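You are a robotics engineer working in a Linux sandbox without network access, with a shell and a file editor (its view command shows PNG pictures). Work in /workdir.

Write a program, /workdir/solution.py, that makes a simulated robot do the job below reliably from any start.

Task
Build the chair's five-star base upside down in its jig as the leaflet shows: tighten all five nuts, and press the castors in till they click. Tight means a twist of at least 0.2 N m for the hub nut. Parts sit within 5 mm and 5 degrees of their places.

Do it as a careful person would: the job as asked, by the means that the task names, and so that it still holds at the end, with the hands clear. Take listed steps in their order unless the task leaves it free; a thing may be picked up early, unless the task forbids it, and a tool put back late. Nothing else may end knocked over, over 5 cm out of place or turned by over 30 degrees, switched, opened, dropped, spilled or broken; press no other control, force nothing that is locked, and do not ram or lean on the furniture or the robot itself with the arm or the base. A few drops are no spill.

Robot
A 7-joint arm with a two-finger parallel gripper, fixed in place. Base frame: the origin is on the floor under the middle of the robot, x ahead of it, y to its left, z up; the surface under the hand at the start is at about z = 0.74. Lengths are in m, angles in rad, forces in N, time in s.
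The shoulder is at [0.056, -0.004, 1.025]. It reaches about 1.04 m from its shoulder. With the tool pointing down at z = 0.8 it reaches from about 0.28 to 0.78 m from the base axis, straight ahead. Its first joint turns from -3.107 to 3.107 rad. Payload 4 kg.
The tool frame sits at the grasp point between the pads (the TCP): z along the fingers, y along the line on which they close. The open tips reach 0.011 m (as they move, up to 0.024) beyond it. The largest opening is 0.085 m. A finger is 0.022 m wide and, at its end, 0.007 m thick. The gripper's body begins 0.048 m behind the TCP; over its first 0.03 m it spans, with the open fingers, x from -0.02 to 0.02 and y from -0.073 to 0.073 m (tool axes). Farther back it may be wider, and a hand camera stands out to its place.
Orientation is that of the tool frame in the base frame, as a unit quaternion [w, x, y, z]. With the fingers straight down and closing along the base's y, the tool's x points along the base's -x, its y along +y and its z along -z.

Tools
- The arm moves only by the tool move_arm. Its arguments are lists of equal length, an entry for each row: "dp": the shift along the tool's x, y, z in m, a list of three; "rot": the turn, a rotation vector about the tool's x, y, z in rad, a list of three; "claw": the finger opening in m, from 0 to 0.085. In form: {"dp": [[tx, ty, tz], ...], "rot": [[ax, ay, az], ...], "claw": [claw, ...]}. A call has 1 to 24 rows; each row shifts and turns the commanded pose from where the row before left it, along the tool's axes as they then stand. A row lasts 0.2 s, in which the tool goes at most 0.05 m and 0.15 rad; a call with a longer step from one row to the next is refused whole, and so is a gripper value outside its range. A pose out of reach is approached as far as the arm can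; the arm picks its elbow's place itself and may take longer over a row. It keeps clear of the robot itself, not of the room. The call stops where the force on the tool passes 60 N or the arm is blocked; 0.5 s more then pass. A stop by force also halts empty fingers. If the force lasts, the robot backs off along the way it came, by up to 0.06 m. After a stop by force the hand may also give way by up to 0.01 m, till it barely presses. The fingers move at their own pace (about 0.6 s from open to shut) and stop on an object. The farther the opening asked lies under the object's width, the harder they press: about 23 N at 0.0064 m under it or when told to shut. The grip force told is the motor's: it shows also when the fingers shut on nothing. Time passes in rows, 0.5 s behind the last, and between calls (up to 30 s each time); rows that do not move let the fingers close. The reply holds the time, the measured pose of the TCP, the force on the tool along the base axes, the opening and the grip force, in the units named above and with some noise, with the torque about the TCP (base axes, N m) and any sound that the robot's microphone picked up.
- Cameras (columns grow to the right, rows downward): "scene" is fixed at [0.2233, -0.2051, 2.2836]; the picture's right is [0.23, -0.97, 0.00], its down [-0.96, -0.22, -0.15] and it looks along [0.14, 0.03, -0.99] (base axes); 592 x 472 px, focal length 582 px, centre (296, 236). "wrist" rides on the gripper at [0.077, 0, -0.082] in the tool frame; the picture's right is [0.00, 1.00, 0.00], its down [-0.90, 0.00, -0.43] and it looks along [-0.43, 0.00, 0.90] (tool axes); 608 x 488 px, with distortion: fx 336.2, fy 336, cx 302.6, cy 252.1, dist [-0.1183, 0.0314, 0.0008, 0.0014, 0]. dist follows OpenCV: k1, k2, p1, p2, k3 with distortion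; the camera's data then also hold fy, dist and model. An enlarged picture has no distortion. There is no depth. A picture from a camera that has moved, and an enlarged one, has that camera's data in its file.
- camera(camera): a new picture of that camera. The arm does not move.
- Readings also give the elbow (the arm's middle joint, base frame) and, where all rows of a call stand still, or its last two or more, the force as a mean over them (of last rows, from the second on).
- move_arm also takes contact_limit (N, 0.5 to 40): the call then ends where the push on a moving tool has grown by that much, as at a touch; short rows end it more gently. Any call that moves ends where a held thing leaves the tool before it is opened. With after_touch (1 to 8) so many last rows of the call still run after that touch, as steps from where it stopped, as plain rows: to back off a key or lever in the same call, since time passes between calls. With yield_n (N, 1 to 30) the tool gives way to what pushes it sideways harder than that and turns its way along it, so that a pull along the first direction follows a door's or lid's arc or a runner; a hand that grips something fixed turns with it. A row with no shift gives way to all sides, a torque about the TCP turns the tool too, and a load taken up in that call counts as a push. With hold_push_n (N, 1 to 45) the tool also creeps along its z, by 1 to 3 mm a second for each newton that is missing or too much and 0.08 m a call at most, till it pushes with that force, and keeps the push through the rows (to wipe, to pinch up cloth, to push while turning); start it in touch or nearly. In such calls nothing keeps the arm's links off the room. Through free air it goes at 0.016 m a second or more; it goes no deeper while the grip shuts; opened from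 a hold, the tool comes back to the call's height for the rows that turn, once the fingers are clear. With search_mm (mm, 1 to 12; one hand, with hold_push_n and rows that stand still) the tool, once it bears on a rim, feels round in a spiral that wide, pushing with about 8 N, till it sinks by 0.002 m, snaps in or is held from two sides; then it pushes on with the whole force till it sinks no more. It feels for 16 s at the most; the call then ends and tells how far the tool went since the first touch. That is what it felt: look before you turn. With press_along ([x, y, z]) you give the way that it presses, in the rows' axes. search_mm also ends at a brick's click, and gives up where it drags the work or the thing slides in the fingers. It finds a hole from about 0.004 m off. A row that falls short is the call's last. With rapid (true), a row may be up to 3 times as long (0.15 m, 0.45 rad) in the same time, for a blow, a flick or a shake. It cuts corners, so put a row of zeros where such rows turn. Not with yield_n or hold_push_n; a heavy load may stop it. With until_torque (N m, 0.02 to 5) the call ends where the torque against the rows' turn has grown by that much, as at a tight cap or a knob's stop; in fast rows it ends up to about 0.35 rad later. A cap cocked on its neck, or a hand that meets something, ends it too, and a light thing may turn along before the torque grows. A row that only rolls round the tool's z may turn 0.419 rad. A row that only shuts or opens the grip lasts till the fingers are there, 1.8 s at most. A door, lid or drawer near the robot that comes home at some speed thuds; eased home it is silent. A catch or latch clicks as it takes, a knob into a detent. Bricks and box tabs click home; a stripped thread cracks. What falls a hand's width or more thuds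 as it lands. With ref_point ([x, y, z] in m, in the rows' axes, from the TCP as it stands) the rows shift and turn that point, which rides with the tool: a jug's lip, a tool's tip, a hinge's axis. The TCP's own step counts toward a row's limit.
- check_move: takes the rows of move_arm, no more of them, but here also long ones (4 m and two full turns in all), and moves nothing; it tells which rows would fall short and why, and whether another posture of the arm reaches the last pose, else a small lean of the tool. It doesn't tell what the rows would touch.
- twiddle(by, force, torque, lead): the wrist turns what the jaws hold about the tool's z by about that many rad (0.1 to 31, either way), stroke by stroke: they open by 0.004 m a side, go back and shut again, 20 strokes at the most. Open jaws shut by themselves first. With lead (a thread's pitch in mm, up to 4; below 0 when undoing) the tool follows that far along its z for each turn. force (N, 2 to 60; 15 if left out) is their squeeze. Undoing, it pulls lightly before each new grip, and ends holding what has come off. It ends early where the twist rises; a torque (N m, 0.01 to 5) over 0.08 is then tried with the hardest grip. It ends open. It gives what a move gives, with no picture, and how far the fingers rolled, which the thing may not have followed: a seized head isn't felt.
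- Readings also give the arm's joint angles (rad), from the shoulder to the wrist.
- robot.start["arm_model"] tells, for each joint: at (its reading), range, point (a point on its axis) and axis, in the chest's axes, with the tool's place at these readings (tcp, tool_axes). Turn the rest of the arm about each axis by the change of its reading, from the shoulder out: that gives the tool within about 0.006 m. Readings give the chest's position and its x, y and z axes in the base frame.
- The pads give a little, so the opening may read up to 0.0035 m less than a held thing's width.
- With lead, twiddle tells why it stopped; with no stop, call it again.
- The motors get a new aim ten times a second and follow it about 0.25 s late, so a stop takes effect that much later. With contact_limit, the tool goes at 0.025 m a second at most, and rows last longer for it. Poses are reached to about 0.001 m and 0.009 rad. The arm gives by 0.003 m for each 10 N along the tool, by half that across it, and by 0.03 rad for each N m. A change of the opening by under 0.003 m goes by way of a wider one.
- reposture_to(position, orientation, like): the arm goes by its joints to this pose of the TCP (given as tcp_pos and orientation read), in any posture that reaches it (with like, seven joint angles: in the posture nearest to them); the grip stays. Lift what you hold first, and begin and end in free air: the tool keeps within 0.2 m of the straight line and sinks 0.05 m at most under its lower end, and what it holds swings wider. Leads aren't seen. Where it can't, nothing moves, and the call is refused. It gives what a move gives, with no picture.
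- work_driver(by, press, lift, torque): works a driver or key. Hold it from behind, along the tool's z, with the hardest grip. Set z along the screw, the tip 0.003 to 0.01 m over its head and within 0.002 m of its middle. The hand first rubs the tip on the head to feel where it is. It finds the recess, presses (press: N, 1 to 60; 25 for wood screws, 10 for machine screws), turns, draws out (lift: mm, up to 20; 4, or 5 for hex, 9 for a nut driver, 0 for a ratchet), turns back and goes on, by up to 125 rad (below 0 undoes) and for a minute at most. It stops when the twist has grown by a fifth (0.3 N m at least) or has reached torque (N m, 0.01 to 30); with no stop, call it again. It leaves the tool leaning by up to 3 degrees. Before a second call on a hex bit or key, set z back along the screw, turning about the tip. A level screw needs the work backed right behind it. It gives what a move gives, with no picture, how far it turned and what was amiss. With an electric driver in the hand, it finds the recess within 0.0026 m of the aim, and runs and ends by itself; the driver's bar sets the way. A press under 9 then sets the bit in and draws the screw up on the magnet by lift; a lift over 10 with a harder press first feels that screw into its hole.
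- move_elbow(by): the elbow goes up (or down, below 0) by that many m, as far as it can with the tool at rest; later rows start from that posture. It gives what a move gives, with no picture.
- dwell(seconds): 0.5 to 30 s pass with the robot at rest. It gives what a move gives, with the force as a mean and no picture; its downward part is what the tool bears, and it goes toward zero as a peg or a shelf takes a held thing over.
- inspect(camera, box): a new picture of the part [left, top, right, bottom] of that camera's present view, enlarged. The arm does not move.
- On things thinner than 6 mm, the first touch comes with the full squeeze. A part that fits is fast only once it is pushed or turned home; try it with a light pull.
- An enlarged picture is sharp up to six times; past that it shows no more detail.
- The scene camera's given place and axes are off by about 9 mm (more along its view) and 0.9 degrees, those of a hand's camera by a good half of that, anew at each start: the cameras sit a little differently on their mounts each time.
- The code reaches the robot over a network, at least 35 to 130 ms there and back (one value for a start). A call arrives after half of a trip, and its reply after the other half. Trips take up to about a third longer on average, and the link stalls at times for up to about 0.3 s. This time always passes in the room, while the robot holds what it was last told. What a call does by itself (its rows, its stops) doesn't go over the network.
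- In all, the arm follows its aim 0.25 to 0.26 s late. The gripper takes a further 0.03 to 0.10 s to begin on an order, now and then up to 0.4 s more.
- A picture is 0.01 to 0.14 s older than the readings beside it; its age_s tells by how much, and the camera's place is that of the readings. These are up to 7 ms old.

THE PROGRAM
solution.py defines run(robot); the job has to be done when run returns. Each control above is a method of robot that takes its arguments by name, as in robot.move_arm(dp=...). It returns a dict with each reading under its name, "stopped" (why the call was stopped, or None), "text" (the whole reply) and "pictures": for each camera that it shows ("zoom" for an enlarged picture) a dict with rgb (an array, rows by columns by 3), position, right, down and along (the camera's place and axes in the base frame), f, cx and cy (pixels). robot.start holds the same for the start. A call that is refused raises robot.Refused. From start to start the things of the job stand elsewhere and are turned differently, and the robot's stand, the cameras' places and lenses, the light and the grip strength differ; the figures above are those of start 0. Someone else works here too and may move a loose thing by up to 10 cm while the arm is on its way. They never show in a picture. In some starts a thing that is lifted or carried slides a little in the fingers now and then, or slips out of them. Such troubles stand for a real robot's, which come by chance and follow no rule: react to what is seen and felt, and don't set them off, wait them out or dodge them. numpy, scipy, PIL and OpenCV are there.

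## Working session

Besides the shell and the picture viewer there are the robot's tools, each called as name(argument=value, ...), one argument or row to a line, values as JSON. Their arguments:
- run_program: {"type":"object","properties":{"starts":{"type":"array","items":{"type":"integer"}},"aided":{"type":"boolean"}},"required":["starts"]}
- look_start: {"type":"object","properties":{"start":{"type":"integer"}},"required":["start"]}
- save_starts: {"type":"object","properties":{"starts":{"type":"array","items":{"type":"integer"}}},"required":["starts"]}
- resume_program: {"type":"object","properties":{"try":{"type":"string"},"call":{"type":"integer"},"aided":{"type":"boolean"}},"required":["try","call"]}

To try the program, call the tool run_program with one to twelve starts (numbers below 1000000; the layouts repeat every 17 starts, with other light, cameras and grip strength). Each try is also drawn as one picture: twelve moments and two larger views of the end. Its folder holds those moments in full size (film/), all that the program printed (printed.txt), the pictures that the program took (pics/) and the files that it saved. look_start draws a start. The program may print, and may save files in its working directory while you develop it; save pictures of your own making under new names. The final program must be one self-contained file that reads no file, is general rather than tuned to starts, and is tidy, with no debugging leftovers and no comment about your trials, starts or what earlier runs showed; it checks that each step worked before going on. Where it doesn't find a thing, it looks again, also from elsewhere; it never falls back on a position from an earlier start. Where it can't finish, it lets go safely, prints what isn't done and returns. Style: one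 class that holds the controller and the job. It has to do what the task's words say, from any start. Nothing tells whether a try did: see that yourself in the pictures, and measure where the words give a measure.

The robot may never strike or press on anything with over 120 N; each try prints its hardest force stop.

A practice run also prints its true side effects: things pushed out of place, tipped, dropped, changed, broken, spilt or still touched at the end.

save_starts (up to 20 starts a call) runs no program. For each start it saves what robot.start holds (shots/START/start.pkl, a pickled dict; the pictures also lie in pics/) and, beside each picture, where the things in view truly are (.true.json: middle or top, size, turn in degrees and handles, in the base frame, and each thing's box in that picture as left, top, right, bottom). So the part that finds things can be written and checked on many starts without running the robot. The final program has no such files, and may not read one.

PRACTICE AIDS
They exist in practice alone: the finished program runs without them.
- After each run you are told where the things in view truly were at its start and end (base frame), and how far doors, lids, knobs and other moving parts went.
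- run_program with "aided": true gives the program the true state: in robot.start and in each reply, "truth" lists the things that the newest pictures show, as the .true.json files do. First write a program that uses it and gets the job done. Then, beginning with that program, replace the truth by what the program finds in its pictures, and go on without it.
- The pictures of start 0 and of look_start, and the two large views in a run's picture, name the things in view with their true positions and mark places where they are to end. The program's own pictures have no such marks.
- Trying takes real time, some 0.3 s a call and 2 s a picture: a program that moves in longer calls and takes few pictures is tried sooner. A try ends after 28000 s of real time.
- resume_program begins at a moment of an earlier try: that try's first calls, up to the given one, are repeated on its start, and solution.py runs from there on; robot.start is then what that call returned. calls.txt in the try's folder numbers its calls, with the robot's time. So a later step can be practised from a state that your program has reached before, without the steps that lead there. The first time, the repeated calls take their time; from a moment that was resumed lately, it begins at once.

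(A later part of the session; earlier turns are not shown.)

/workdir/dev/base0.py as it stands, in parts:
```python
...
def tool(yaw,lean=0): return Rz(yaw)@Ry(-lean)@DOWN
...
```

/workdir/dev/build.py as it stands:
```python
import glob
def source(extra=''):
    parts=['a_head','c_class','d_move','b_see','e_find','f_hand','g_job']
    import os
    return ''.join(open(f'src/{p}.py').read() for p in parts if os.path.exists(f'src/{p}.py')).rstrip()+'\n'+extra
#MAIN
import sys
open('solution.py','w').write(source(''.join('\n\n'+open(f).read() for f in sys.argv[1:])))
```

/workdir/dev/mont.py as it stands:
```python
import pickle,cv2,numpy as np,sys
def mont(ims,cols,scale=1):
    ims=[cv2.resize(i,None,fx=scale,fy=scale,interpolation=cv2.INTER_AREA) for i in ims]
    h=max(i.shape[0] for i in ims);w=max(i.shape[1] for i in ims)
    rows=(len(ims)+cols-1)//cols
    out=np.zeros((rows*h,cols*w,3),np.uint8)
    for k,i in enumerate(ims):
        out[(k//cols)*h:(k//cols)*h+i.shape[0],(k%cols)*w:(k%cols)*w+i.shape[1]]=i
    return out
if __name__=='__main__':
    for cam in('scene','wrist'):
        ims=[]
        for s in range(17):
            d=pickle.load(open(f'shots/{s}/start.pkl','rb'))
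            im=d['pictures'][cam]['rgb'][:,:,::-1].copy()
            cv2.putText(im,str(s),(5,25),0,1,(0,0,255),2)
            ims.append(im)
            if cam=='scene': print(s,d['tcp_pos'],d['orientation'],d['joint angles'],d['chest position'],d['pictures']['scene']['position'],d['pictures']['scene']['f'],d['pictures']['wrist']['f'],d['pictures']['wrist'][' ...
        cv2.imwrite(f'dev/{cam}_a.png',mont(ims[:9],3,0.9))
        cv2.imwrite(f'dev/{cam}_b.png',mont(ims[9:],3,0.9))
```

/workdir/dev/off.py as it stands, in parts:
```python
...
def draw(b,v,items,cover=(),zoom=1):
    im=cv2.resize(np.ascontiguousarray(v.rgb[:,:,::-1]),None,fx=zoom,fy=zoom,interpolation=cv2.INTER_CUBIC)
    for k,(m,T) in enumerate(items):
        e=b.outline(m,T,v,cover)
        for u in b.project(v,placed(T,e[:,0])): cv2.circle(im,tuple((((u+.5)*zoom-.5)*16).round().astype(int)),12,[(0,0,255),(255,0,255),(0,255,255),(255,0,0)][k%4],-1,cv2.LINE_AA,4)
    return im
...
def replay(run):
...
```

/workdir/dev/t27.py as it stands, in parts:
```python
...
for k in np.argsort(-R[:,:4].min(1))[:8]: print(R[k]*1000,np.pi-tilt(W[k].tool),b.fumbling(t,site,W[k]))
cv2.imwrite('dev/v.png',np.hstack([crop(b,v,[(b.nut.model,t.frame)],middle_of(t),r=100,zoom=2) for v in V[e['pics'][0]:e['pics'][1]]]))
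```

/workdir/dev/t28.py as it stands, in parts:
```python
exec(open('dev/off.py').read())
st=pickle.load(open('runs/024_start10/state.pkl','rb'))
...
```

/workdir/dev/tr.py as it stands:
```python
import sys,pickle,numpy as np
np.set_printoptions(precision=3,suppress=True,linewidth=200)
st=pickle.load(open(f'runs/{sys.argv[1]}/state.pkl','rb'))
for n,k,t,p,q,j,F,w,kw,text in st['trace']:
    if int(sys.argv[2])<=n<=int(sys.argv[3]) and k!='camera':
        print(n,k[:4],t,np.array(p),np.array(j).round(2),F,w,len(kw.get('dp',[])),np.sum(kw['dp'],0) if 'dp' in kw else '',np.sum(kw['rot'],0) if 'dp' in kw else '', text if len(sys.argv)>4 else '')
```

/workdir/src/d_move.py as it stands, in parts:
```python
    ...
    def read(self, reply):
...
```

run_program(
  starts=[2,6,4,7,9,10,3,5],
  aided=true,
)

```text
start 2: the program ran to its end; ended at 728 s after 375 calls; force stops 0; side effects: none; picture: runs/027_start2/film.png
truly, at the start (base frame, m): base hub middle [0.723, -0.332, 0.769], turned -113.0 degrees; clamp plate middle [0.485, -0.383, 0.751], turned -99.0 degrees; chair leg middle [0.369, 0.531, 0.759], turned 87.0 degrees; chair leg middle [0.424, 0.507, 0.759], turned 90.0 degrees; chair leg middle [0.511, 0.524, 0.759], turned 88.0 degrees; chair leg middle [0.606, 0.396, 0.759], turned 84.0 degrees; chair leg middle [0.734, 0.39, 0.759], turned 97.0 degrees; hub nut middle [0.311, 0.136, 0.747], turned -96.0 degrees; twin castor middle [0.33, -0.167, 0.791], turned -5.0 degrees; hub nut middle [0.409, 0.113, 0.747], turned -83.0 degrees; twin castor middle [0.33, -0.245, 0.791], turned 0.0 degrees; hub nut middle [0.301, 0.286, 0.747], turned -58.0 degrees; twin castor middle [0.33, -0.323, 0.791], turned 5.0 degrees;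 hub nut middle [0.341, 0.351, 0.747], turned -74.0 degrees; twin castor middle [0.33, -0.407, 0.791], turned -5.0 degrees; hub nut middle [0.308, 0.412, 0.747], turned -67.0 degrees
truly, at the end (base frame, m): base hub middle [0.568, 0.049, 0.781], turned -90.0 degrees; clamp plate middle [0.485, -0.383, 0.751], turned -99.0 degrees; chair leg middle [0.407, 0.049, 0.779], turned -180.0 degrees; chair leg middle [0.523, -0.111, 0.779], turned -108.0 degrees; chair leg middle [0.712, -0.05, 0.779], turned -36.0 degrees; chair leg middle [0.523, 0.21, 0.779], turned 108.0 degrees; chair leg middle [0.712, 0.149, 0.779], turned 36.0 degrees; hub nut middle [0.311, 0.136, 0.747], turned -96.0 degrees; twin castor middle [0.33, -0.167, 0.791], turned -5.0 degrees; hub nut middle [0.409, 0.113, 0.747], turned -83.0 degrees; twin castor middle [0.33, -0.245, 0.791], turned 0.0 degrees; hub nut middle [0.301, 0.286, 0.747], turned -58.0 degrees; twin castor middle [0.33, -0.323, 0.791], turned 5.0 degrees; hub nut middle [0.341, 0.351, 0.747], turned -74.0 degrees; twin castor middle [0.33, -0.407, 0.791], turned -5.0 degrees; hub nut middle [0.308, 0.412, 0.747], turned -67.0 degrees
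342 #187 leg: the leg slipped out of the fingers
606 #314 leg: the leg slipped out of the fingers
728 #375 end

start 6: the program ran to its end; ended at 1138 s after 522 calls; force stops 0; side effects: none; picture: runs/027_start6/film.png
truly, at the start (base frame, m): base hub middle [0.781, -0.45, 0.769], turned -66.0 degrees; clamp plate middle [0.52, -0.483, 0.751], turned -75.0 degrees; chair leg middle [0.36, 0.404, 0.759], turned 88.0 degrees; chair leg middle [0.444, 0.373, 0.759], turned 100.0 degrees; chair leg middle [0.53, 0.393, 0.759], turned 84.0 degrees; chair leg middle [0.611, 0.305, 0.759], turned 80.0 degrees; chair leg middle [0.807, 0.378, 0.759], turned 63.0 degrees; hub nut middle [0.373, 0.142, 0.747], turned -89.0 degrees; twin castor middle [0.33, -0.267, 0.791], turned -5.0 degrees; hub nut middle [0.356, 0.071, 0.747], turned -78.0 degrees; twin castor middle [0.33, -0.345, 0.791], turned 0.0 degrees; hub nut middle [0.278, 0.106, 0.747], turned -91.0 degrees; twin castor middle [0.33, -0.423, 0.791], turned 5.0 degrees; hub nut middle [0.346, 0.241, 0.747], turned -100.0 degrees; twin castor middle [0.33, -0.507, 0.791], turned -5.0 degrees; hub nut middle [0.294, 0.198, 0.747], turned -94.0 degrees
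truly, at the end (base frame, m): base hub middle [0.581, -0.053, 0.781], turned 54.0 degrees; clamp plate middle [0.52, -0.483, 0.751], turned -75.0 degrees; chair leg middle [0.407, -0.05, 0.779], turned -180.0 degrees; chair leg middle [0.521, 0.111, 0.779], turned 109.0 degrees; chair leg middle [0.523, -0.209, 0.779], turned -108.0 degrees; chair leg middle [0.711, 0.049, 0.779], turned 36.0 degrees; chair leg middle [0.71, -0.149, 0.779], turned -36.0 degrees; hub nut middle [0.364, 0.163, 0.747], turned -34.0 degrees; twin castor middle [0.33, -0.267, 0.791], turned -5.0 degrees; hub nut middle [0.352, 0.077, 0.747], turned -62.0 degrees; twin castor middle [0.33, -0.345, 0.791], turned 0.0 degrees; hub nut middle [0.278, 0.106, 0.747], turned -91.0 degrees; twin castor middle [0.33, -0.423, 0.791], turned 5.0 degrees; hub nut middle [0.31, 0.216, 0.753], turned -26.0 degrees; twin castor middle [0.33, -0.507, 0.791], turned -5.0 degrees; hub nut middle [0.293, 0.197, 0.747], turned -92.0 degrees
140 #68 leg: the leg slipped out of the fingers
328 #175 leg: the leg slipped out of the fingers
506 #271 leg: the leg slipped out of the fingers
687 #342 leg: the leg did not go in
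693 #343 leg: the leg slipped out of the fingers
774 #373 leg: the leg slipped out of the fingers
944 #440 leg: the leg slipped out of the fingers
1021 #467 leg: the leg slipped out of the fingers
1138 #522 end

start 4: the program ran to its end; ended at 1038 s after 618 calls; force stops 0; side effects: none; picture: runs/027_start4/film.png
truly, at the start (base frame, m): base hub middle [0.813, -0.327, 0.769], turned -53.0 degrees; clamp plate middle [0.528, -0.405, 0.751], turned -91.0 degrees; chair leg middle [0.39, 0.55, 0.759], turned 84.0 degrees; chair leg middle [0.467, 0.484, 0.759], turned 86.0 degrees; chair leg middle [0.551, 0.479, 0.759], turned 87.0 degrees; chair leg middle [0.615, 0.481, 0.759], turned 86.0 degrees; chair leg middle [0.708, 0.535, 0.759], turned 91.0 degrees; hub nut middle [0.378, 0.282, 0.747], turned -100.0 degrees; twin castor middle [0.33, -0.167, 0.791], turned -5.0 degrees; hub nut middle [0.359, 0.194, 0.747], turned -120.0 degrees; twin castor middle [0.33, -0.245, 0.791], turned 0.0 degrees; hub nut middle [0.307, 0.23, 0.747], turned -129.0 degrees; twin castor middle [0.33, -0.323, 0.791], turned 5.0 degrees; hub nut middle [0.272, 0.335, 0.747], turned -96.0 degrees; twin castor middle [0.33, -0.407, 0.791], turned -5.0 degrees; hub nut middle [0.362, 0.399, 0.747], turned -80.0 degrees
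truly, at the end (base frame, m): base hub middle [0.568, 0.05, 0.781], turned -90.0 degrees; clamp plate middle [0.573, 0.044, 0.803], turned -18.0 degrees; chair leg middle [0.523, -0.109, 0.779], turned -108.0 degrees; chair leg middle [0.408, 0.05, 0.779], turned -180.0 degrees; chair leg middle [0.523, 0.21, 0.779], turned 108.0 degrees; chair leg middle [0.711, -0.048, 0.779], turned -36.0 degrees; chair leg middle [0.71, 0.15, 0.779], turned 36.0 degrees; hub nut middle [0.51, 0.05, 0.812], turned -135.0 degrees; twin castor middle [0.33, -0.167, 0.791], turned -5.0 degrees; hub nut middle [0.555, 0.113, 0.812], turned -147.0 degrees; twin castor middle [0.33, -0.245, 0.791], turned 0.0 degrees; hub nut middle [0.555, -0.012, 0.812], turned 87.0 degrees; twin castor middle [0.33, -0.323, 0.791], turned 5.0 degrees; hub nut middle [0.629, 0.012, 0.812], turned -172.0 degrees; twin castor middle [0.33, -0.407, 0.791], turned -5.0 degrees; hub nut middle [0.629, 0.089, 0.812], turned 21.0 degrees
109 #47 hub: the hub slipped out of the fingers
512 #296 clamp plate: the clamp plate slipped out of the fingers
631 #366 nut: the nut slipped out of the fingers
797 #475 nut: the nut slipped out of the fingers
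943 #564 nut: the nut slipped out of the fingers
1038 #618 end

start 7: the program ran to its end; ended at 1501 s after 743 calls; force stops 0; side effects: star nut2 is still touched; picture: runs/027_start7/film.png
truly, at the start (base frame, m): base hub middle [0.705, -0.451, 0.769], turned -87.0 degrees; clamp plate middle [0.499, -0.644, 0.751], turned -92.0 degrees; chair leg middle [0.393, 0.304, 0.759], turned 86.0 degrees; chair leg middle [0.459, 0.306, 0.759], turned 96.0 degrees; chair leg middle [0.535, 0.326, 0.759], turned 99.0 degrees; chair leg middle [0.626, 0.316, 0.759], turned 86.0 degrees; chair leg middle [0.695, 0.317, 0.759], turned 91.0 degrees; hub nut middle [0.379, 0.083, 0.747], turned -114.0 degrees; twin castor middle [0.33, -0.367, 0.791], turned -5.0 degrees; hub nut middle [0.422, -0.077, 0.747], turned -68.0 degrees; twin castor middle [0.33, -0.445, 0.791], turned 0.0 degrees; hub nut middle [0.382, -0.026, 0.747], turned -59.0 degrees; twin castor middle [0.33, -0.523, 0.791], turned 5.0 degrees; hub nut middle [0.399, 0.033, 0.747], turned -71.0 degrees; twin castor middle [0.33, -0.607, 0.791], turned -5.0 degrees; hub nut middle [0.314, 0.183, 0.747], turned -126.0 degrees
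truly, at the end (base frame, m): base hub middle [0.568, -0.15, 0.781], turned -90.0 degrees; clamp plate middle [0.573, -0.157, 0.803], turned -18.0 degrees; chair leg middle [0.408, -0.151, 0.779], turned 180.0 degrees; chair leg middle [0.525, 0.01, 0.779], turned 108.0 degrees; chair leg middle [0.523, -0.31, 0.779], turned -108.0 degrees; chair leg middle [0.712, -0.051, 0.779], turned 36.0 degrees; chair leg middle [0.712, -0.248, 0.779], turned -36.0 degrees; hub nut middle [0.629, -0.189, 0.812], turned -142.0 degrees; twin castor middle [0.33, -0.367, 0.791], turned -5.0 degrees; twin castor middle [0.33, -0.445, 0.791], turned 0.0 degrees; hub nut middle [0.424, -0.282, 0.782], turned 140.0 degrees; twin castor middle [0.33, -0.523, 0.791], turned 5.0 degrees; twin castor middle [0.33, -0.607, 0.791], turned -5.0 degrees; hub nut middle [0.556, -0.087, 0.812], turned -177.0 degrees; twin castor middle [0.33, -0.685, 0.791], turned 0.0 degrees
106 #42 hub: the hub slipped out of the fingers
446 #243 clamp plate: the clamp plate slipped out of the fingers
562 #303 nut: the nut slipped out of the fingers
904 #488 nut: the nut slipped out of the fingers
1000 #516 nut: the nut slipped out of the fingers
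1130 #572 nut: no nut lay where the hand could take it
1196 #602 nut: the nut slipped out of the fingers
1434 #716 nut: the nut slipped out of the fingers
1501 #744 sim time limit

start 9: the program ran to its end; ended at 1501 s after 964 calls; force stops 0; side effects: star castor1 is still touched; picture: runs/027_start9/film.png
truly, at the start (base frame, m): base hub middle [0.772, -0.503, 0.769], turned -117.0 degrees; clamp plate middle [0.501, -0.559, 0.751], turned -66.0 degrees; chair leg middle [0.369, 0.224, 0.759], turned 85.0 degrees; chair leg middle [0.468, 0.284, 0.759], turned 93.0 degrees; chair leg middle [0.539, 0.33, 0.759], turned 97.0 degrees; chair leg middle [0.618, 0.193, 0.759], turned 85.0 degrees; chair leg middle [0.735, 0.178, 0.759], turned 85.0 degrees; hub nut middle [0.409, 0.051, 0.747], turned -76.0 degrees; twin castor middle [0.33, -0.367, 0.791], turned -5.0 degrees; hub nut middle [0.387, -0.021, 0.747], turned -57.0 degrees; twin castor middle [0.33, -0.445, 0.791], turned 0.0 degrees; hub nut middle [0.279, 0.089, 0.747], turned -93.0 degrees; twin castor middle [0.33, -0.523, 0.791], turned 5.0 degrees; hub nut middle [0.28, 0.045, 0.747], turned -101.0 degrees; twin castor middle [0.33, -0.607, 0.791], turned -5.0 degrees; hub nut middle [0.312, 0.257, 0.747], turned -87.0 degrees
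truly, at the end (base frame, m): base hub middle [0.572, -0.158, 0.781], turned -19.0 degrees; clamp plate middle [0.501, -0.558, 0.751], turned -66.0 degrees; chair leg middle [0.524, 0.008, 0.779], turned 108.0 degrees; chair leg middle [0.521, -0.311, 0.779], turned -109.0 degrees; chair leg middle [0.711, -0.054, 0.779], turned 36.0 degrees; chair leg middle [0.712, -0.249, 0.779], turned -35.0 degrees; hub nut middle [0.409, 0.051, 0.747], turned -76.0 degrees; twin castor middle [0.33, -0.364, 0.791], turned 4.0 degrees; hub nut middle [0.387, -0.021, 0.747], turned -57.0 degrees; twin castor middle [0.481, -0.432, 0.831], turned -109.0 degrees; hub nut middle [0.279, 0.089, 0.747], turned -93.0 degrees; twin castor middle [0.806, 0.016, 0.821], turned 36.0 degrees; hub nut middle [0.28, 0.045, 0.747], turned -101.0 degrees; twin castor middle [0.487, 0.121, 0.821], turned 108.0 degrees; hub nut middle [0.312, 0.257, 0.747], turned -87.0 degrees; twin castor middle [0.809, -0.317, 0.821], turned -35.0 degrees
463 #287 castor: the castor slipped out of the fingers
818 #572 castor: the castor did not go in
916 #610 castor: the castor slipped out of the fingers
1295 #872 castor: the castor slipped out of the fingers
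1501 #965 sim time limit

start 10: the program ran to its end; ended at 1129 s after 646 calls; force stops 0; side effects: none; picture: runs/027_start10/film.png
truly, at the start (base frame, m): base hub middle [0.715, -0.514, 0.769], turned -75.0 degrees; clamp plate middle [0.486, -0.645, 0.751], turned -102.0 degrees; chair leg middle [0.39, 0.307, 0.759], turned 86.0 degrees; chair leg middle [0.472, 0.272, 0.759], turned 90.0 degrees; chair leg middle [0.555, 0.312, 0.759], turned 90.0 degrees; chair leg middle [0.609, 0.261, 0.759], turned 90.0 degrees; chair leg middle [0.76, 0.173, 0.759], turned 68.0 degrees; hub nut middle [0.422, 0.096, 0.747], turned -76.0 degrees; twin castor middle [0.33, -0.367, 0.791], turned -5.0 degrees; hub nut middle [0.374, 0.146, 0.747], turned -74.0 degrees; twin castor middle [0.33, -0.445, 0.791], turned 0.0 degrees; hub nut middle [0.306, 0.035, 0.747], turned -109.0 degrees; twin castor middle [0.33, -0.523, 0.791], turned 5.0 degrees; hub nut middle [0.297, 0.114, 0.747], turned -91.0 degrees; twin castor middle [0.33, -0.607, 0.791], turned -5.0 degrees; hub nut middle [0.316, 0.174, 0.747], turned -75.0 degrees
truly, at the end (base frame, m): base hub middle [0.574, -0.143, 0.781], turned -162.0 degrees; clamp plate middle [0.485, -0.646, 0.751], turned -102.0 degrees; chair leg middle [0.407, -0.151, 0.779], turned -179.0 degrees; chair leg middle [0.523, 0.011, 0.779], turned 108.0 degrees; chair leg middle [0.524, -0.31, 0.779], turned -108.0 degrees; chair leg middle [0.713, -0.051, 0.779], turned 36.0 degrees; chair leg middle [0.711, -0.25, 0.779], turned -37.0 degrees; hub nut middle [0.422, 0.096, 0.747], turned -76.0 degrees; twin castor middle [0.289, -0.153, 0.821], turned -179.0 degrees; hub nut middle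 [0.374, 0.146, 0.747], turned -74.0 degrees; twin castor middle [0.487, 0.123, 0.821], turned 109.0 degrees; hub nut middle [0.306, 0.035, 0.747], turned -109.0 degrees; twin castor middle [0.488, -0.423, 0.821], turned -109.0 degrees; hub nut middle [0.297, 0.114, 0.747], turned -91.0 degrees; twin castor middle [0.808, 0.019, 0.821], turned 36.0 degrees; hub nut middle [0.316, 0.174, 0.747], turned -75.0 degrees
457 #288 castor: the castor slipped out of the fingers
688 #413 castor: the castor slipped out of the fingers
906 #542 castor: the castor slipped out of the fingers
1129 #646 end

start 3: the program ran to its end; ended at 832 s after 423 calls; force stops 0; side effects: none; picture: runs/027_start3/film.png
truly, at the start (base frame, m): base hub middle [0.699, -0.484, 0.769], turned -72.0 degrees; clamp plate middle [0.481, -0.608, 0.751], turned -96.0 degrees; chair leg middle [0.362, 0.307, 0.759], turned 89.0 degrees; chair leg middle [0.464, 0.307, 0.759], turned 85.0 degrees; chair leg middle [0.527, 0.317, 0.759], turned 87.0 degrees; chair leg middle [0.603, 0.325, 0.759], turned 99.0 degrees; chair leg middle [0.736, 0.287, 0.759], turned 86.0 degrees; hub nut middle [0.354, -0.073, 0.747], turned -100.0 degrees; twin castor middle [0.33, -0.367, 0.791], turned -5.0 degrees; hub nut middle [0.384, 0.03, 0.747], turned -67.0 degrees; twin castor middle [0.33, -0.445, 0.791], turned 0.0 degrees; hub nut middle [0.434, 0.018, 0.747], turned -88.0 degrees; twin castor middle [0.33, -0.523, 0.791], turned 5.0 degrees; hub nut middle [0.334, 0.02, 0.747], turned -68.0 degrees; twin castor middle [0.33, -0.607, 0.791], turned -5.0 degrees; hub nut middle [0.32, 0.122, 0.747], turned -114.0 degrees
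truly, at the end (base frame, m): base hub middle [0.567, -0.151, 0.781], turned -90.0 degrees; clamp plate middle [0.481, -0.608, 0.751], turned -96.0 degrees; chair leg middle [0.408, -0.15, 0.779], turned 180.0 degrees; chair leg middle [0.524, 0.008, 0.779], turned 108.0 degrees; chair leg middle [0.711, -0.053, 0.779], turned 36.0 degrees; chair leg middle [0.711, -0.25, 0.779], turned -36.0 degrees; chair leg middle [0.522, -0.311, 0.779], turned -108.0 degrees; hub nut middle [0.354, -0.073, 0.747], turned -100.0 degrees; twin castor middle [0.33, -0.367, 0.791], turned -5.0 degrees; hub nut middle [0.384, 0.03, 0.747], turned -67.0 degrees; hub nut middle [0.434, 0.018, 0.747], turned -88.0 degrees; twin castor middle [0.33, -0.523, 0.791], turned 5.0 degrees; hub nut middle [0.334, 0.02, 0.747], turned -68.0 degrees; twin castor middle [0.33, -0.607, 0.791], turned -5.0 degrees; hub nut middle [0.32, 0.122, 0.747], turned -114.0 degrees; twin castor middle [0.33, -0.685, 0.791], turned 0.0 degrees
154 #77 leg: the leg slipped out of the fingers
423 #208 leg: the leg slipped out of the fingers
607 #311 leg: the fingers closed to 0.000 m and not on the leg
676 #337 leg: the leg slipped out of the fingers
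832 #423 end

start 5: the program crashed; ended at 62 s after 27 calls; force stops 0; side effects: none; picture: runs/027_start5/film.png
truly, at the start (base frame, m): base hub middle [0.771, -0.504, 0.769], turned -58.0 degrees; clamp plate middle [0.513, -0.626, 0.751], turned -85.0 degrees; chair leg middle [0.356, 0.315, 0.759], turned 89.0 degrees; chair leg middle [0.414, 0.314, 0.759], turned 90.0 degrees; chair leg middle [0.529, 0.279, 0.759], turned 84.0 degrees; chair leg middle [0.619, 0.259, 0.759], turned 91.0 degrees; chair leg middle [0.704, 0.281, 0.759], turned 88.0 degrees; hub nut middle [0.3, -0.059, 0.747], turned -70.0 degrees; twin castor middle [0.33, -0.367, 0.791], turned -5.0 degrees; hub nut middle [0.373, -0.023, 0.747], turned -90.0 degrees; twin castor middle [0.33, -0.445, 0.791], turned 0.0 degrees; hub nut middle [0.377, 0.164, 0.747], turned -124.0 degrees; twin castor middle [0.33, -0.523, 0.791], turned 5.0 degrees; hub nut middle [0.279, 0.059, 0.747], turned -111.0 degrees; twin castor middle [0.33, -0.607, 0.791], turned -5.0 degrees; hub nut middle [0.281, 0.124, 0.747], turned -111.0 degrees
truly, at the end (base frame, m): base hub middle [0.771, -0.504, 0.769], turned -58.0 degrees; clamp plate middle [0.513, -0.626, 0.751], turned -85.0 degrees; chair leg middle [0.356, 0.315, 0.759], turned 89.0 degrees; chair leg middle [0.414, 0.314, 0.759], turned 90.0 degrees; chair leg middle [0.529, 0.279, 0.759], turned 84.0 degrees; chair leg middle [0.619, 0.259, 0.759], turned 91.0 degrees; chair leg middle [0.704, 0.281, 0.759], turned 88.0 degrees; hub nut middle [0.3, -0.059, 0.747], turned -70.0 degrees; twin castor middle [0.33, -0.367, 0.791], turned -5.0 degrees; hub nut middle [0.373, -0.023, 0.747], turned -90.0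 degrees; twin castor middle [0.33, -0.445, 0.791], turned 0.0 degrees; hub nut middle [0.377, 0.164, 0.747], turned -124.0 degrees; twin castor middle [0.33, -0.523, 0.791], turned 5.0 degrees; hub nut middle [0.279, 0.059, 0.747], turned -111.0 degrees; twin castor middle [0.33, -0.607, 0.791], turned -5.0 degrees; hub nut middle [0.281, 0.124, 0.747], turned -111.0 degrees
Traceback (most recent call last):
  File "solution.py", line 1790, in run
    mode=MODES[n]
         ~~~~~^^^
KeyError: 5
```

```bash
cd /workdir; cat > dev/lg.sh <<'E'
#!/bin/bash
# lg.sh RUN t0 t1 : condensed log
awk -v a=$2 -v b=$3 '$1>=a && $1<=b' runs/$1/log.txt | grep -v " base \| click " | sed 's/stopped in row.*got F/touch F/; s/move_arm: //; s/  */ /g' | awk '/ lead /{l=$0;next}{if(l)print l;l="";print}' | cut -c1-${4:-170}
E
chmod +x dev/lg.sh; grep -c UNTANGLE runs/027*/log.txt | tr '\n' ' '; echo; dev/lg.sh 027_start6 500 1030
```

```text
runs/027_start10/log.txt:0 runs/027_start2/log.txt:0 runs/027_start3/log.txt:0 runs/027_start4/log.txt:0 runs/027_start5/log.txt:0 runs/027_start6/log.txt:0 runs/027_start7/log.txt:0 runs/027_start9/log.txt:0 
 505.9 #271 heard None stopped the held thing left the tool (injected) F [0.6, 0.2, -0.6] at [0.4603, 0.1319, 0.8346] q [0.15, 0.56, -0.232, 1.894, 0.185, 0.703, -1.185]
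 505.9 #271 PRINT leg: the leg slipped out of the fingers
 535.1 #288 locate leg d [ 34.5 -44.6 -14.9] r [-0.971 -1.522 1.522] 0.6 w 0.0852 at [0.407 0.17 0.755] tilt 90 yaw 115 att 3 TRUTH [0.406, 0.17, 0.755] 90 116.0
 575.0 #292 pick leg d [-0.6 0.5 0. ] r [ 0. -0.011 0. ] 0.59 w 0.0418 
 575.0 #292 PLAN leg at [0.406 0.17 0.755] att 3 cost 0.15 place None pinch [0.078 0. 0.014] lean 0.48 -> att 1 at [0.442 0.409 0.857] lean 1.09
 587.6 #301 grip leg d [-0. -0.3 0.9] r [0.002 0.01 0.018] 0.49 w 0.0285 
 628.9 #325 locate leg d [ 16.4 9.3 -101.5] r [ 0.42 -1.526 0.421] 0.67 w 0.0850 at [0.442 0.409 0.858] tilt 90 yaw 31 att 1 TRUTH [0.443, 0.409, 0.857] 90 31.0
 664.2 #328 pick leg d [ 0.1 -0.2 0. ] r [-0.016 -0. -0. ] 0.65 w 0.0423 
 664.2 #328 PLAN leg at [0.442 0.409 0.858] att 1 cost 3.30 place 2 pinch [0.055 0. 0.016] lean 1.09 -> att 0 at [ 0.407 -0.051 0.779] lean 0.49
 687.2 #342 grip leg d [-0.4 -0.8 0.3] r [ 0.053 -0.007 0.016] 0.72 w 0.0288 
 687.2 #342 PRINT leg: the leg did not go in
 693.0 #343 heard None stopped stopped in row 18: the arm was blocked; the commanded pose is now the measured one F [-1.7, 2.6, -0.4] at [0.5502, 0.2898, 0.8339] q [1.045
 693.0 #343 PRINT leg: the leg slipped out of the fingers
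 724.3 #359 locate leg d [ 67.2 8.6 -14.9] r [ 0.402 -2.004 -2.004] 0.52 w 0.0851 at [0.348 0.531 0.755] tilt 90 yaw -157 att 2 TRUTH [0.348, 0.532, 0.755] 90 -157.0
 760.0 #362 pick leg d [-0.2 -0.4 0. ] r [ 0. -0.002 0. ] 0.49 w 0.0421 
 760.0 #362 PLAN leg at [0.348 0.531 0.755] att 2 cost 0.23 place None pinch [0.078 0. 0.014] lean 0.48 -> att 1 at [0.425 0.424 0.857] lean 1.09
 774.0 #373 heard None stopped the held thing left the tool (injected) F [-0.4, -0.3, 0.0] at [0.3831, 0.5024, 0.823] q [1.578, 0.887, 0.478, 1.553, 0.417, 0.646, -0.51]
 774.0 #373 PRINT leg: the leg slipped out of the fingers
 803.8 #389 locate leg d [ 53.4 33.1 -14.9] r [ 0.768 -1.726 -1.726] 0.54 w 0.0852 at [0.38 0.481 0.755] tilt 90 yaw -132 att 2 TRUTH [0.38, 0.482, 0.755] 90 -132.0
 840.8 #392 pick leg d [-0.2 -0.1 -0. ] r [ 0. -0.002 -0. ] 0.56 w 0.0423 
 840.8 #392 PLAN leg at [0.38 0.481 0.755] att 2 cost 0.91 place None pinch [0.078 0. 0.014] lean 0.49 -> att 1 at [0.425 0.424 0.857] lean 1.09
 856.9 #403 grip leg d [-1.1 0.3 1.1] r [-0.019 -0.015 -0.014] 0.59 w 0.0288 
 894.9 #426 locate leg d [ 11.3 14.8 -103.2] r [ 0.72 -1.445 0.723] 0.72 w 0.0854 at [0.423 0.424 0.858] tilt 90 yaw 53 att 1 TRUTH [0.423, 0.425, 0.857] 90 14.0
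 930.1 #430 pick leg d [ 0.4 -0.3 0. ] r [-0.026 0. -0. ] 0.67 w 0.0422 
 930.1 #430 PLAN leg at [0.423 0.424 0.858] att 1 cost 0.96 place None pinch [0.078 0. 0.016] lean 0.61 -> att 0 at [0.425 0.424 0.761] lean 0.97
 944.2 #440 heard None stopped stopped in row 17: the held thing left the tool; the commanded pose is now the measured one F [-0.4, 0.2, -0.9] at [0.42, 0.4313, 0.844] q 
 944.2 #440 PRINT leg: the leg slipped out of the fingers
 973.2 #456 locate leg d [-62. 19.4 -14.9] r [-1.527 0.432 -0.432] 0.59 w 0.0852 at [0.492 0.469 0.755] tilt 90 yaw -32 att 3 TRUTH [0.492, 0.471, 0.755] 90 -31.0
 1007.6 #459 pick leg d [0.7 0.2 0. ] r [-0. 0.009 0. ] 0.54 w 0.0417 
 1007.6 #459 PLAN leg at [0.492 0.469 0.755] att 3 cost 0.31 place None pinch [0.078 0. 0.014] lean 0.66 -> att 1 at [0.487 0.422 0.857] lean 0.91
 1020.8 #467 heard None stopped the held thing left the tool (injected) F [0.1, -0.8, -0.1] at [0.4904, 0.4393, 0.8492] q [0.339, 1.077, -0.251, 1.051, -0.562, 1.285, 0.4
 1020.8 #467 PRINT leg: the leg slipped out of the fingers
```

```bash
cd /workdir && dev/lg.sh 027_start9 460 1500 | grep -v " grip " ; dev/lg.sh 027_start3 560 660
```

```text
 462.9 #287 heard None stopped the held thing left the tool (injected) F [-0.1, 0.0, -1.1] at [0.4576, -0.6408, 0.8592] q [-1.14, 1.134, 0.005, 0.607, -0.328, 1.223, -0.6
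 462.9 #287 PRINT castor: the castor slipped out of the fingers
 492.1 #303 locate castor d [-13.5 -28.2 -21.2] r [-0.473 0.746 1.056] 0.7 w 0.0854 at [ 0.456 -0.62 0.761] tilt 48 yaw 65 att 0 TRUTH [0.456, -0.619, 0.76] 49 65.0
 526.8 #306 pick castor d [-0. -0.1 0. ] r [-0.002 -0. 0.002] 0.8 w 0.0665 
 526.8 #306 PLAN castor at [ 0.456 -0.62 0.761] att 0 cost 0.04 place 4 pinch [0.019 0. 0.063] lean 0.36 -> att 0 at [ 0.808 -0.318 0.821] lean 0.48
 566.4 #334 lead castor d [-0.2 0.6 17.9] r [0.005 0.003 0.003] 0.09 w 0.0523 
 577.4 #343 heard snap stopped None F [-2.0, 2.7, 4.4] at [0.8071, -0.3163, 0.8438] q [-0.567, 1.176, -0.686, 0.798, 0.951, 0.916, 2.473]
 591.6 #350 review castor d [ 1.3 -0.3 1.1] r [ 0. -0.017 0.003] 0.82 w 0.0662 
 596.6 #352 pick castor d [-0.6 0.1 0. ] r [ 0. 0. -0.002] 0.68 w 0.0662 
 596.6 #352 PLAN castor at [ 0.33 -0.608 0.792] att 0 cost 0.10 place 0 pinch [0.019 0. 0.063] lean 0.24 -> att 0 at [0.807 0.018 0.821] lean 0.29
 629.1 #378 lead castor d [ 0.7 0.2 24.7] r [-0.005 0.001 -0.007] 3.38 w 0.0521 
 646.0 #397 lead castor d [-0. -1.3 24.7] r [ 0. 0.002 -0. ] 3.64 w 0.0521 
 660.2 #411 lead castor d [ 0. 0.4 22.9] r [-0.001 -0.003 -0.002] 2.67 w 0.0521 
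 678.4 #429 lead castor d [ 1. -0.1 24.1] r [ 0.004 -0.001 -0.001] 5.46 w 0.0521 
 687.6 #438 lead castor d [ 0.7 -0.1 23.9] r [-0.006 -0.001 0.005] 2.69 w 0.0521 
 695.7 #445 lead castor d [ 0.1 0.3 24. ] r [ 0.001 -0.001 0.001] 2.06 w 0.0521 
 709.5 #459 lead castor d [ 0.2 -0.1 24.1] r [-0.005 0.003 0.001] 2.2 w 0.0521 
 725.8 #476 lead castor d [ 1. 0.9 24.5] r [-0.002 -0.003 0.002] 3.68 w 0.0521 
 742.8 #495 lead castor d [-0.5 -0.7 23.9] r [-0.001 0.006 -0.003] 2.4 w 0.0521 
 754.6 #506 lead castor d [-0.1 -0.2 24.1] r [ 0.004 -0.001 0.004] 6.05 w 0.0521 
 769.3 #522 lead castor d [ 0.3 0.1 24.4] r [-0.004 -0.003 0.001] 2.44 w 0.0521 
 787.0 #541 lead castor d [ 1.5 -0.6 24.7] r [-0.008 -0. -0.005] 2.98 w 0.0521 
 806.6 #561 lead castor d [ 0.1 -0.5 22.4] r [-0.001 -0.001 -0.002] 5.29 w 0.0521 
 816.7 #571 lead castor d [-0.4 -1. 22.9] r [-0.001 -0. 0.005] 2.98 w 0.0521 
 817.7 #572 PRINT castor: the castor did not go in
 828.6 #577 heard None stopped touch F [-0.3, -0.6, 0.3] at [0.6885, 0.1189, 0.7789] q [-0.01, 0.913, -0.405, 1.506, 0.794, 0.543, -0.829]
 863.0 #595 locate castor d [ 45.6 2. -14.8] r [ 1.409 0.023 -2.766] 0.74 w 0.0855 at [0.708 0.117 0.757] tilt 54 yaw -178 att 0 TRUTH [0.708, 0.118, 0.755] 55 -178.0
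 899.0 #598 pick castor d [-0.1 0.1 0. ] r [-0. 0. 0.] 0.7 w 0.0664 
 899.0 #598 PLAN castor at [0.708 0.117 0.757] att 0 cost 0.04 place 0 pinch [0.019 0. 0.063] lean 0.36 -> att 0 at [0.808 0.018 0.821] lean 0.58
 916.2 #610 heard None stopped the held thing left the tool (injected) F [0.2, 0.3, 0.1] at [0.7986, 0.0254, 0.8795] q [-0.005, 0.899, 0.229, 1.166, -0.791, 0.796, -1.744
 916.2 #610 PRINT castor: the castor slipped out of the fingers
 944.9 #626 locate castor d [ 56.4 -19.8 -8.7] r [-0.226 -1.71 -0.193] 0.73 w 0.0851 at [0.949 0.161 0.767] tilt 99 yaw 165 att 1 TRUTH [0.949, 0.162, 0.766] 98 165.0
 980.5 #629 pick castor d [ 0.3 -0.4 -0. ] r [ 0.001 -0. -0. ] 0.65 w 0.0660 
 980.5 #629 PLAN castor at [0.949 0.161 0.767] att 1 cost 0.24 place 1 pinch [0.019 0. 0.063] lean 0.78 -> att 0 at [0.487 0.121 0.821] lean 0.94
 1005.5 #644 lead castor d [-0.2 -0.5 21.9] r [ 0.001 0.003 -0.003] 3.7 w 0.0524 
 1016.9 #654 lead castor d [ 0.5 -0. 21.2] r [-0.003 0.003 0.005] 3.72 w 0.0524 
 1036.2 #672 lead castor d [ 0.8 0.1 21. ] r [-0.006 0.005 0.003] 4.02 w 0.0524 
 1048.3 #683 lead castor d [ 0.3 -0. 21.5] r [-0. 0.002 0.005] 3.63 w 0.0524 
 1064.5 #698 lead castor d [ 0.5 0.1 21.4] r [-0.003 0.009 -0.001] 7.21 w 0.0524 
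 1082.3 #715 lead castor d [ 1. -0.2 21.1] r [-0.008 0.001 -0.003] 5.51 w 0.0524 
 1092.1 #723 lead castor d [ 0.2 -0.7 21.3] r [-0.001 0.009 0.006] 3.52 w 0.0524 
 1106.9 #736 lead castor d [ 0.5 0.1 21.4] r [0.001 0.003 0.003] 4.82 w 0.0524 
 1118.5 #745 lead castor d [-0.3 -0.1 21.2] r [-0.002 -0.002 0.003] 5.91 w 0.0524 
 1132.2 #758 lead castor d [-0.1 0.2 21.5] r [ 0.004 -0. 0.003] 4.01 w 0.0524 
 1146.1 #770 lead castor d [ 0.1 -0.3 21.4] r [ 0.002 0.001 -0.006] 3.73 w 0.0524 
 1156.8 #779 lead castor d [ 0.1 -0.2 21.3] r [0.002 0.002 0.004] 2.78 w 0.0524 
 1171.2 #789 lead castor d [ 0.5 0.3 16.2] r [0.001 0.007 0.002] -0.04 w 0.0524 
 1182.0 #798 heard snap stopped None F [-1.1, 2.5, 5.0] at [0.4851, 0.1279, 0.842] q [0.86, 0.909, 0.089, 1.635, 0.773, 1.265, 0.579]
 1194.0 #805 review castor d [1.1 0.1 1.1] r [-0.014 -0.002 -0.01 ] 0.84 w 0.0657 
 1199.6 #807 pick castor d [-0.1 -0.1 0. ] r [-0.001 0. 0.012] 0.67 w 0.0657 
 1199.6 #807 PLAN castor at [ 0.33 -0.524 0.792] att 0 cost 0.10 place 0 pinch [0.019 0. 0.063] lean 0.24 -> att 0 at [0.808 0.018 0.821] lean 0.29
 1241.1 #840 lead castor d [ 0.3 -0.2 16.5] r [-0.001 0.003 -0.003] -0.37 w 0.0527 
 1250.9 #848 heard snap stopped None F [-3.0, -0.2, 2.3] at [0.8058, 0.018, 0.8513] q [0.154, 1.122, 0.677, 0.759, -0.857, 1.236, -2.135]
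 1264.0 #855 review castor d [-0.5 -0.3 1. ] r [-0.002 -0.005 -0.005] 0.76 w 0.0667 
 1274.5 #858 pick castor d [-0.3 0.2 -0. ] r [-0. 0. 0.006] 0.67 w 0.0667 
 1274.5 #858 PLAN castor at [ 0.33 -0.446 0.792] att 0 cost 0.10 place 3 pinch [0.019 0. 0.063] lean 0.18 -> att 0 at [ 0.487 -0.426 0.821] lean 0.23
 1294.8 #872 heard None stopped the held thing left the tool (injected) F [0.3, 1.1, -0.4] at [0.4257, -0.4395, 0.8751] q [-1.009, 0.728, -0.297, 1.405, 0.33, 0.958, 0.17
 1294.8 #872 PRINT castor: the castor slipped out of the fingers
 1323.2 #888 locate castor d [ 31.2 -51.7 1.6] r [ 0.304 -2.071 -2.068] 0.71 w 0.0854 at [ 0.381 -0.379 0.767] tilt 90 yaw -163 att 2 TRUTH [0.382, -0.378, 0.766] 90 -163
 1364.3 #893 pick castor d [-0.2 -0.5 0. ] r [ 0. -0. 0.] 0.67 w 0.0660 
 1364.3 #893 PLAN castor at [ 0.381 -0.38 0.767] att 2 cost 1.33 place None pinch [0.019 0.018 0.063] lean 0.90 -> att 0 at [0.654 0.084 0.764] lean 0.67
 1419.4 #926 locate castor d [-43.5 1.8 -20.6] r [ 0.015 0.937 -0.038] 0.76 w 0.0844 at [0.645 0.085 0.756] tilt 54 yaw -2 att 0 TRUTH [0.645, 0.086, 0.755] 55 -2.0
 1452.6 #929 pick castor d [-0. -0.1 0. ] r [ 0.005 0. -0.004] 0.66 w 0.0659 
 1452.6 #929 PLAN castor at [0.645 0.085 0.756] att 0 cost 0.04 place 3 pinch [0.019 0. 0.063] lean 0.24 -> att 0 at [ 0.487 -0.426 0.821] lean 0.70
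 1486.5 #953 lead castor d [ 0.2 1.3 18.1] r [0.001 0.007 0.001] -6.55 w 0.0486 
 1489.4 #955 heard None stopped touch F [2.5, 2.1, 1.7] at [0.4874, -0.4137, 0.8762] q [-0.496, 0.799, -0.094, 1.473, 0.916, 1.021, 1.127]
 1492.1 #957 heard None stopped touch F [1.6, 1.2, 0.2] at [0.4877, -0.4144, 0.8764] q [-0.501, 0.805, -0.098, 1.456, 0.901, 1.035, 1.145]
 1494.8 #959 heard None stopped touch F [1.8, 0.7, -0.3] at [0.4876, -0.4146, 0.8763] q [-0.501, 0.803, -0.098, 1.457, 0.901, 1.031, 1.148]
 572.9 #289 lead leg d [ 0.2 0.1 46.6] r [ 0.002 -0.002 0. ] -0.25 w 0.0281 
 572.9 #290 grip leg d [-0.1 -0.2 0.3] r [ 0.001 -0.001 0.003] 0.69 w 0.0281 
 577.7 #292 low leg d [ 0.1 -1.1 0.8] r [-0.008 0. 0.002] -2.61 w 0.0281 
 589.6 #299 review leg d [-0.5 -0.2 -1.6] r [ 0.004 -0.008 -0.008] 0.68 w 0.0424 
 597.4 #302 pick leg d [-1.2 0.5 0. ] r [ 0. 0. -0.003] 0.72 w 0.0424 
 597.4 #302 PLAN leg at [0.464 0.306 0.759] att 0 cost 0.02 place 1 pinch [0.078 0. 0.016] lean 0.00 -> att 0 at [0.523 0.009 0.779] lean 0.00
 607.0 #311 PRINT leg: the fingers closed to 0.000 m and not on the leg
 636.1 #327 locate leg d [-22.6 -71.1 -30. ] r [0. 0. 1.246] 0.66 w 0.0852 at [0.563 0.293 0.759] tilt 0 yaw 71 att 0 TRUTH [0.563, 0.294, 0.759] 0 72.0
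```

```bash
cd /workdir && export OMP_NUM_THREADS=1 OPENBLAS_NUM_THREADS=1 && awk '$1>=596 && $1<=680' runs/027_start9/log.txt | sed 's/  */ /g' | cut -c1-150; python3 dev/tr.py 027_start9 360 379; cat > dev/t29.py <<'E'
# t29.py RUN call... : held castor and base as fitted at these picture calls
exec(open('dev/off.py').read())
b,V,st=replay(sys.argv[1]);K={k.name:k for k in b.kinds};ims=[]
for c in sys.argv[2:]:
    i=int(np.argmin(abs(np.array(st['calls'])-int(c))));v=V[i];items=[]
    for n in st['notes']:
        if n['pic']==i and n['tag'] in('grip','base','pick','review'): items.append((K[n['kind']].model,v.tool@n['a'] if n['tag']=='grip' else n['a']))
    ims.append(draw(b,v,items,zoom=1.5))
cv2.imwrite('dev/v.png',mont(ims,2,1))
E
python3 dev/t29.py 027_start9 364 379 638 946
```

```text
 596.6 #352 pick castor d [-0.6 0.1 0. ] r [ 0. 0. -0.002] 0.68 w 0.0662 
 596.6 #352 PLAN castor at [ 0.33 -0.608 0.792] att 0 cost 0.10 place 0 pinch [0.019 0. 0.063] lean 0.24 -> att 0 at [0.807 0.018 0.821] lean 0.29
 612.7 #361 grip castor d [11.6 0.1 -4.1] r [-0.011 0.192 0.006] 0.73 w 0.0521 
 612.7 #361 base leg d [ 0.3 -0.5 0. ] r [0. 0. 0.004] 0.68 w 0.0521 
 629.1 #378 lead castor d [ 0.7 0.2 24.7] r [-0.005 0.001 -0.007] 3.38 w 0.0521 
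 630.1 #380 grip castor d [-0.6 -0.3 -0.6] r [ 0.001 0.003 -0.001] 0.71 w 0.0521 
 630.1 #380 base leg d [0.1 1.3 0. ] r [ 0. 0. -0.008] 0.74 w 0.0521 
 646.0 #397 lead castor d [-0. -1.3 24.7] r [ 0. 0.002 -0. ] 3.64 w 0.0521 
 646.9 #399 grip castor d [ 1.1 0.1 -1.5] r [ 0.001 0.024 -0.002] 0.75 w 0.0521 
 646.9 #399 base leg d [-0.8 0.1 0. ] r [ 0. 0. -0.003] 0.7 w 0.0521 
 658.5 #410 lead castor d [ 0.2 0.4 22.9] r [ 0.001 0. -0.003] 0.27 w 0.0521 
 660.2 #411 lead castor d [ 0. 0.4 22.9] r [-0.001 -0.003 -0.002] 2.67 w 0.0521 
 661.3 #413 grip castor d [-0.3 -0.4 -1.3] r [ 0. 0.015 -0.004] 0.71 w 0.0521 
 661.3 #413 base leg d [-0.1 -0.2 0. ] r [0. 0. 0.001] 0.74 w 0.0521 
 676.7 #428 lead castor d [ 0.8 -0.3 24.2] r [-0.004 -0.006 0.001] 1.5 w 0.0521 
 678.4 #429 lead castor d [ 1. -0.1 24.1] r [ 0.004 -0.001 -0.001] 5.46 w 0.0521 
 679.4 #431 grip castor d [ 0.4 -0. -0.3] r [ 0.001 0.002 -0. ] 0.7 w 0.0521 
 679.4 #431 base leg d [-0.1 0.2 0. ] r [ 0. 0. -0.001] 0.77 w 0.0521 
360 move 612.7 [0.807 0.016 0.894] [-0.09  1.05 -0.11  0.67 -0.09  1.19 -2.44] [-1.0, -1.3, -1.7] 0.0521 8 [-0.126  0.141  0.027] [-0.049 -0.017 -0.149] 
362 move 614.5 [0.805 0.018 0.877] [-0.2   0.96 -0.24  1.02 -0.15  0.81 -2.33] [0.8, -2.0, 2.6] 0.0521 3 [0.008 0.003 0.017] [ 0.007 -0.183 -0.007] 
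363 move 615.3 [0.805 0.018 0.877] [-0.21  0.96 -0.24  1.01 -0.15  0.82 -2.32] [-1.0, -1.2, 4.0] 0.0521 1 [0.001 0.    0.001] [-0.003 -0.001 -0.004] 
364 move 616.1 [0.804 0.018 0.877] [-0.21  0.96 -0.25  1.02 -0.15  0.81 -2.31] [-0.1, -0.7, 4.5] 0.0521 1 [0.001 0.    0.001] [-0.001 -0.003  0.002] 
365 move 616.8 [0.805 0.018 0.877] [-0.21  0.96 -0.25  1.02 -0.15  0.81 -2.31] [-0.5, -1.9, 6.5] 0.0521 1 [0.001 0.    0.001] [0.    0.004 0.001] 
366 move 617.6 [0.805 0.018 0.877] [-0.21  0.96 -0.25  1.01 -0.15  0.82 -2.31] [-1.2, -0.5, 7.2] 0.0521 1 [0.001 0.    0.001] [-0.     0.001  0.001] 
367 move 618.3 [0.805 0.018 0.877] [-0.21  0.96 -0.24  1.02 -0.15  0.81 -2.32] [0.5, 0.1, 8.4] 0.0521 1 [0.001 0.    0.001] [0.001 0.001 0.001] 
368 move 619.1 [0.805 0.018 0.877] [-0.21  0.96 -0.24  1.02 -0.15  0.81 -2.32] [1.0, -0.9, 10.1] 0.0521 1 [0.001 0.    0.001] [-0.001  0.001 -0.002] 
369 move 619.9 [0.805 0.018 0.877] [-0.21  0.96 -0.24  1.02 -0.15  0.81 -2.32] [-0.6, 0.2, 11.9] 0.0521 1 [0.001 0.    0.001] [-0.002  0.002 -0.001] 
370 move 620.6 [0.805 0.018 0.877] [-0.21  0.96 -0.25  1.01 -0.15  0.82 -2.31] [0.4, 0.1, 11.1] 0.0521 1 [0.001 0.    0.001] [-0.002  0.002 -0.001] 
371 move 621.4 [0.805 0.018 0.877] [-0.21  0.96 -0.24  1.01 -0.15  0.82 -2.31] [0.1, -0.2, 14.6] 0.0521 1 [0.001 0.    0.001] [ 0.002 -0.     0.003] 
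372 move 622.1 [0.804 0.018 0.877] [-0.21  0.95 -0.25  1.03 -0.16  0.79 -2.31] [-0.6, 0.8, 13.5] 0.0521 1 [0.001 0.    0.001] [ 0.002 -0.     0.003] 
373 move 622.9 [0.805 0.018 0.877] [-0.21  0.96 -0.24  1.03 -0.16  0.8  -2.32] [0.3, -0.1, 17.1] 0.0521 1 [ 0.001 -0.     0.001] [-0.005  0.006 -0.   ] 
374 move 623.7 [0.805 0.018 0.877] [-0.21  0.96 -0.24  1.01 -0.15  0.82 -2.31] [-0.2, 0.3, 17.6] 0.0521 1 [ 0.001 -0.     0.001] [-0.003  0.003 -0.003] 
375 move 624.4 [0.805 0.018 0.877] [-0.21  0.96 -0.24  1.01 -0.15  0.82 -2.31] [0.9, -0.3, 17.9] 0.0521 1 [0.001 0.    0.001] [0.001 0.001 0.002] 
376 move 625.2 [0.805 0.018 0.877] [-0.21  0.96 -0.25  1.02 -0.16  0.81 -2.31] [-1.2, 0.1, 19.5] 0.0521 1 [0.001 0.    0.001] [0.001 0.001 0.002] 
377 move 627.4 [0.805 0.018 0.877] [-0.21  0.96 -0.25  1.02 -0.16  0.81 -2.31] [0.1, 0.1, 20.1] 0.0521 8 [0. 0. 0.] [0. 0. 0.] 
378 move 629.1 [0.805 0.018 0.877] [-0.2   0.96 -0.24  1.02 -0.15  0.8  -2.32] [-1.2, -0.6, 22.5] 0.0521 6 [0.002 0.    0.002] [0.001 0.002 0.001] 
379 move 630.1 [0.803 0.018 0.877] [-0.2   0.96 -0.23  1.01 -0.15  0.83 -2.33] [2.5, -0.9, 5.7] 0.0521 2 [-0.008 -0.    -0.015] [-0.  0.  0.] 
```

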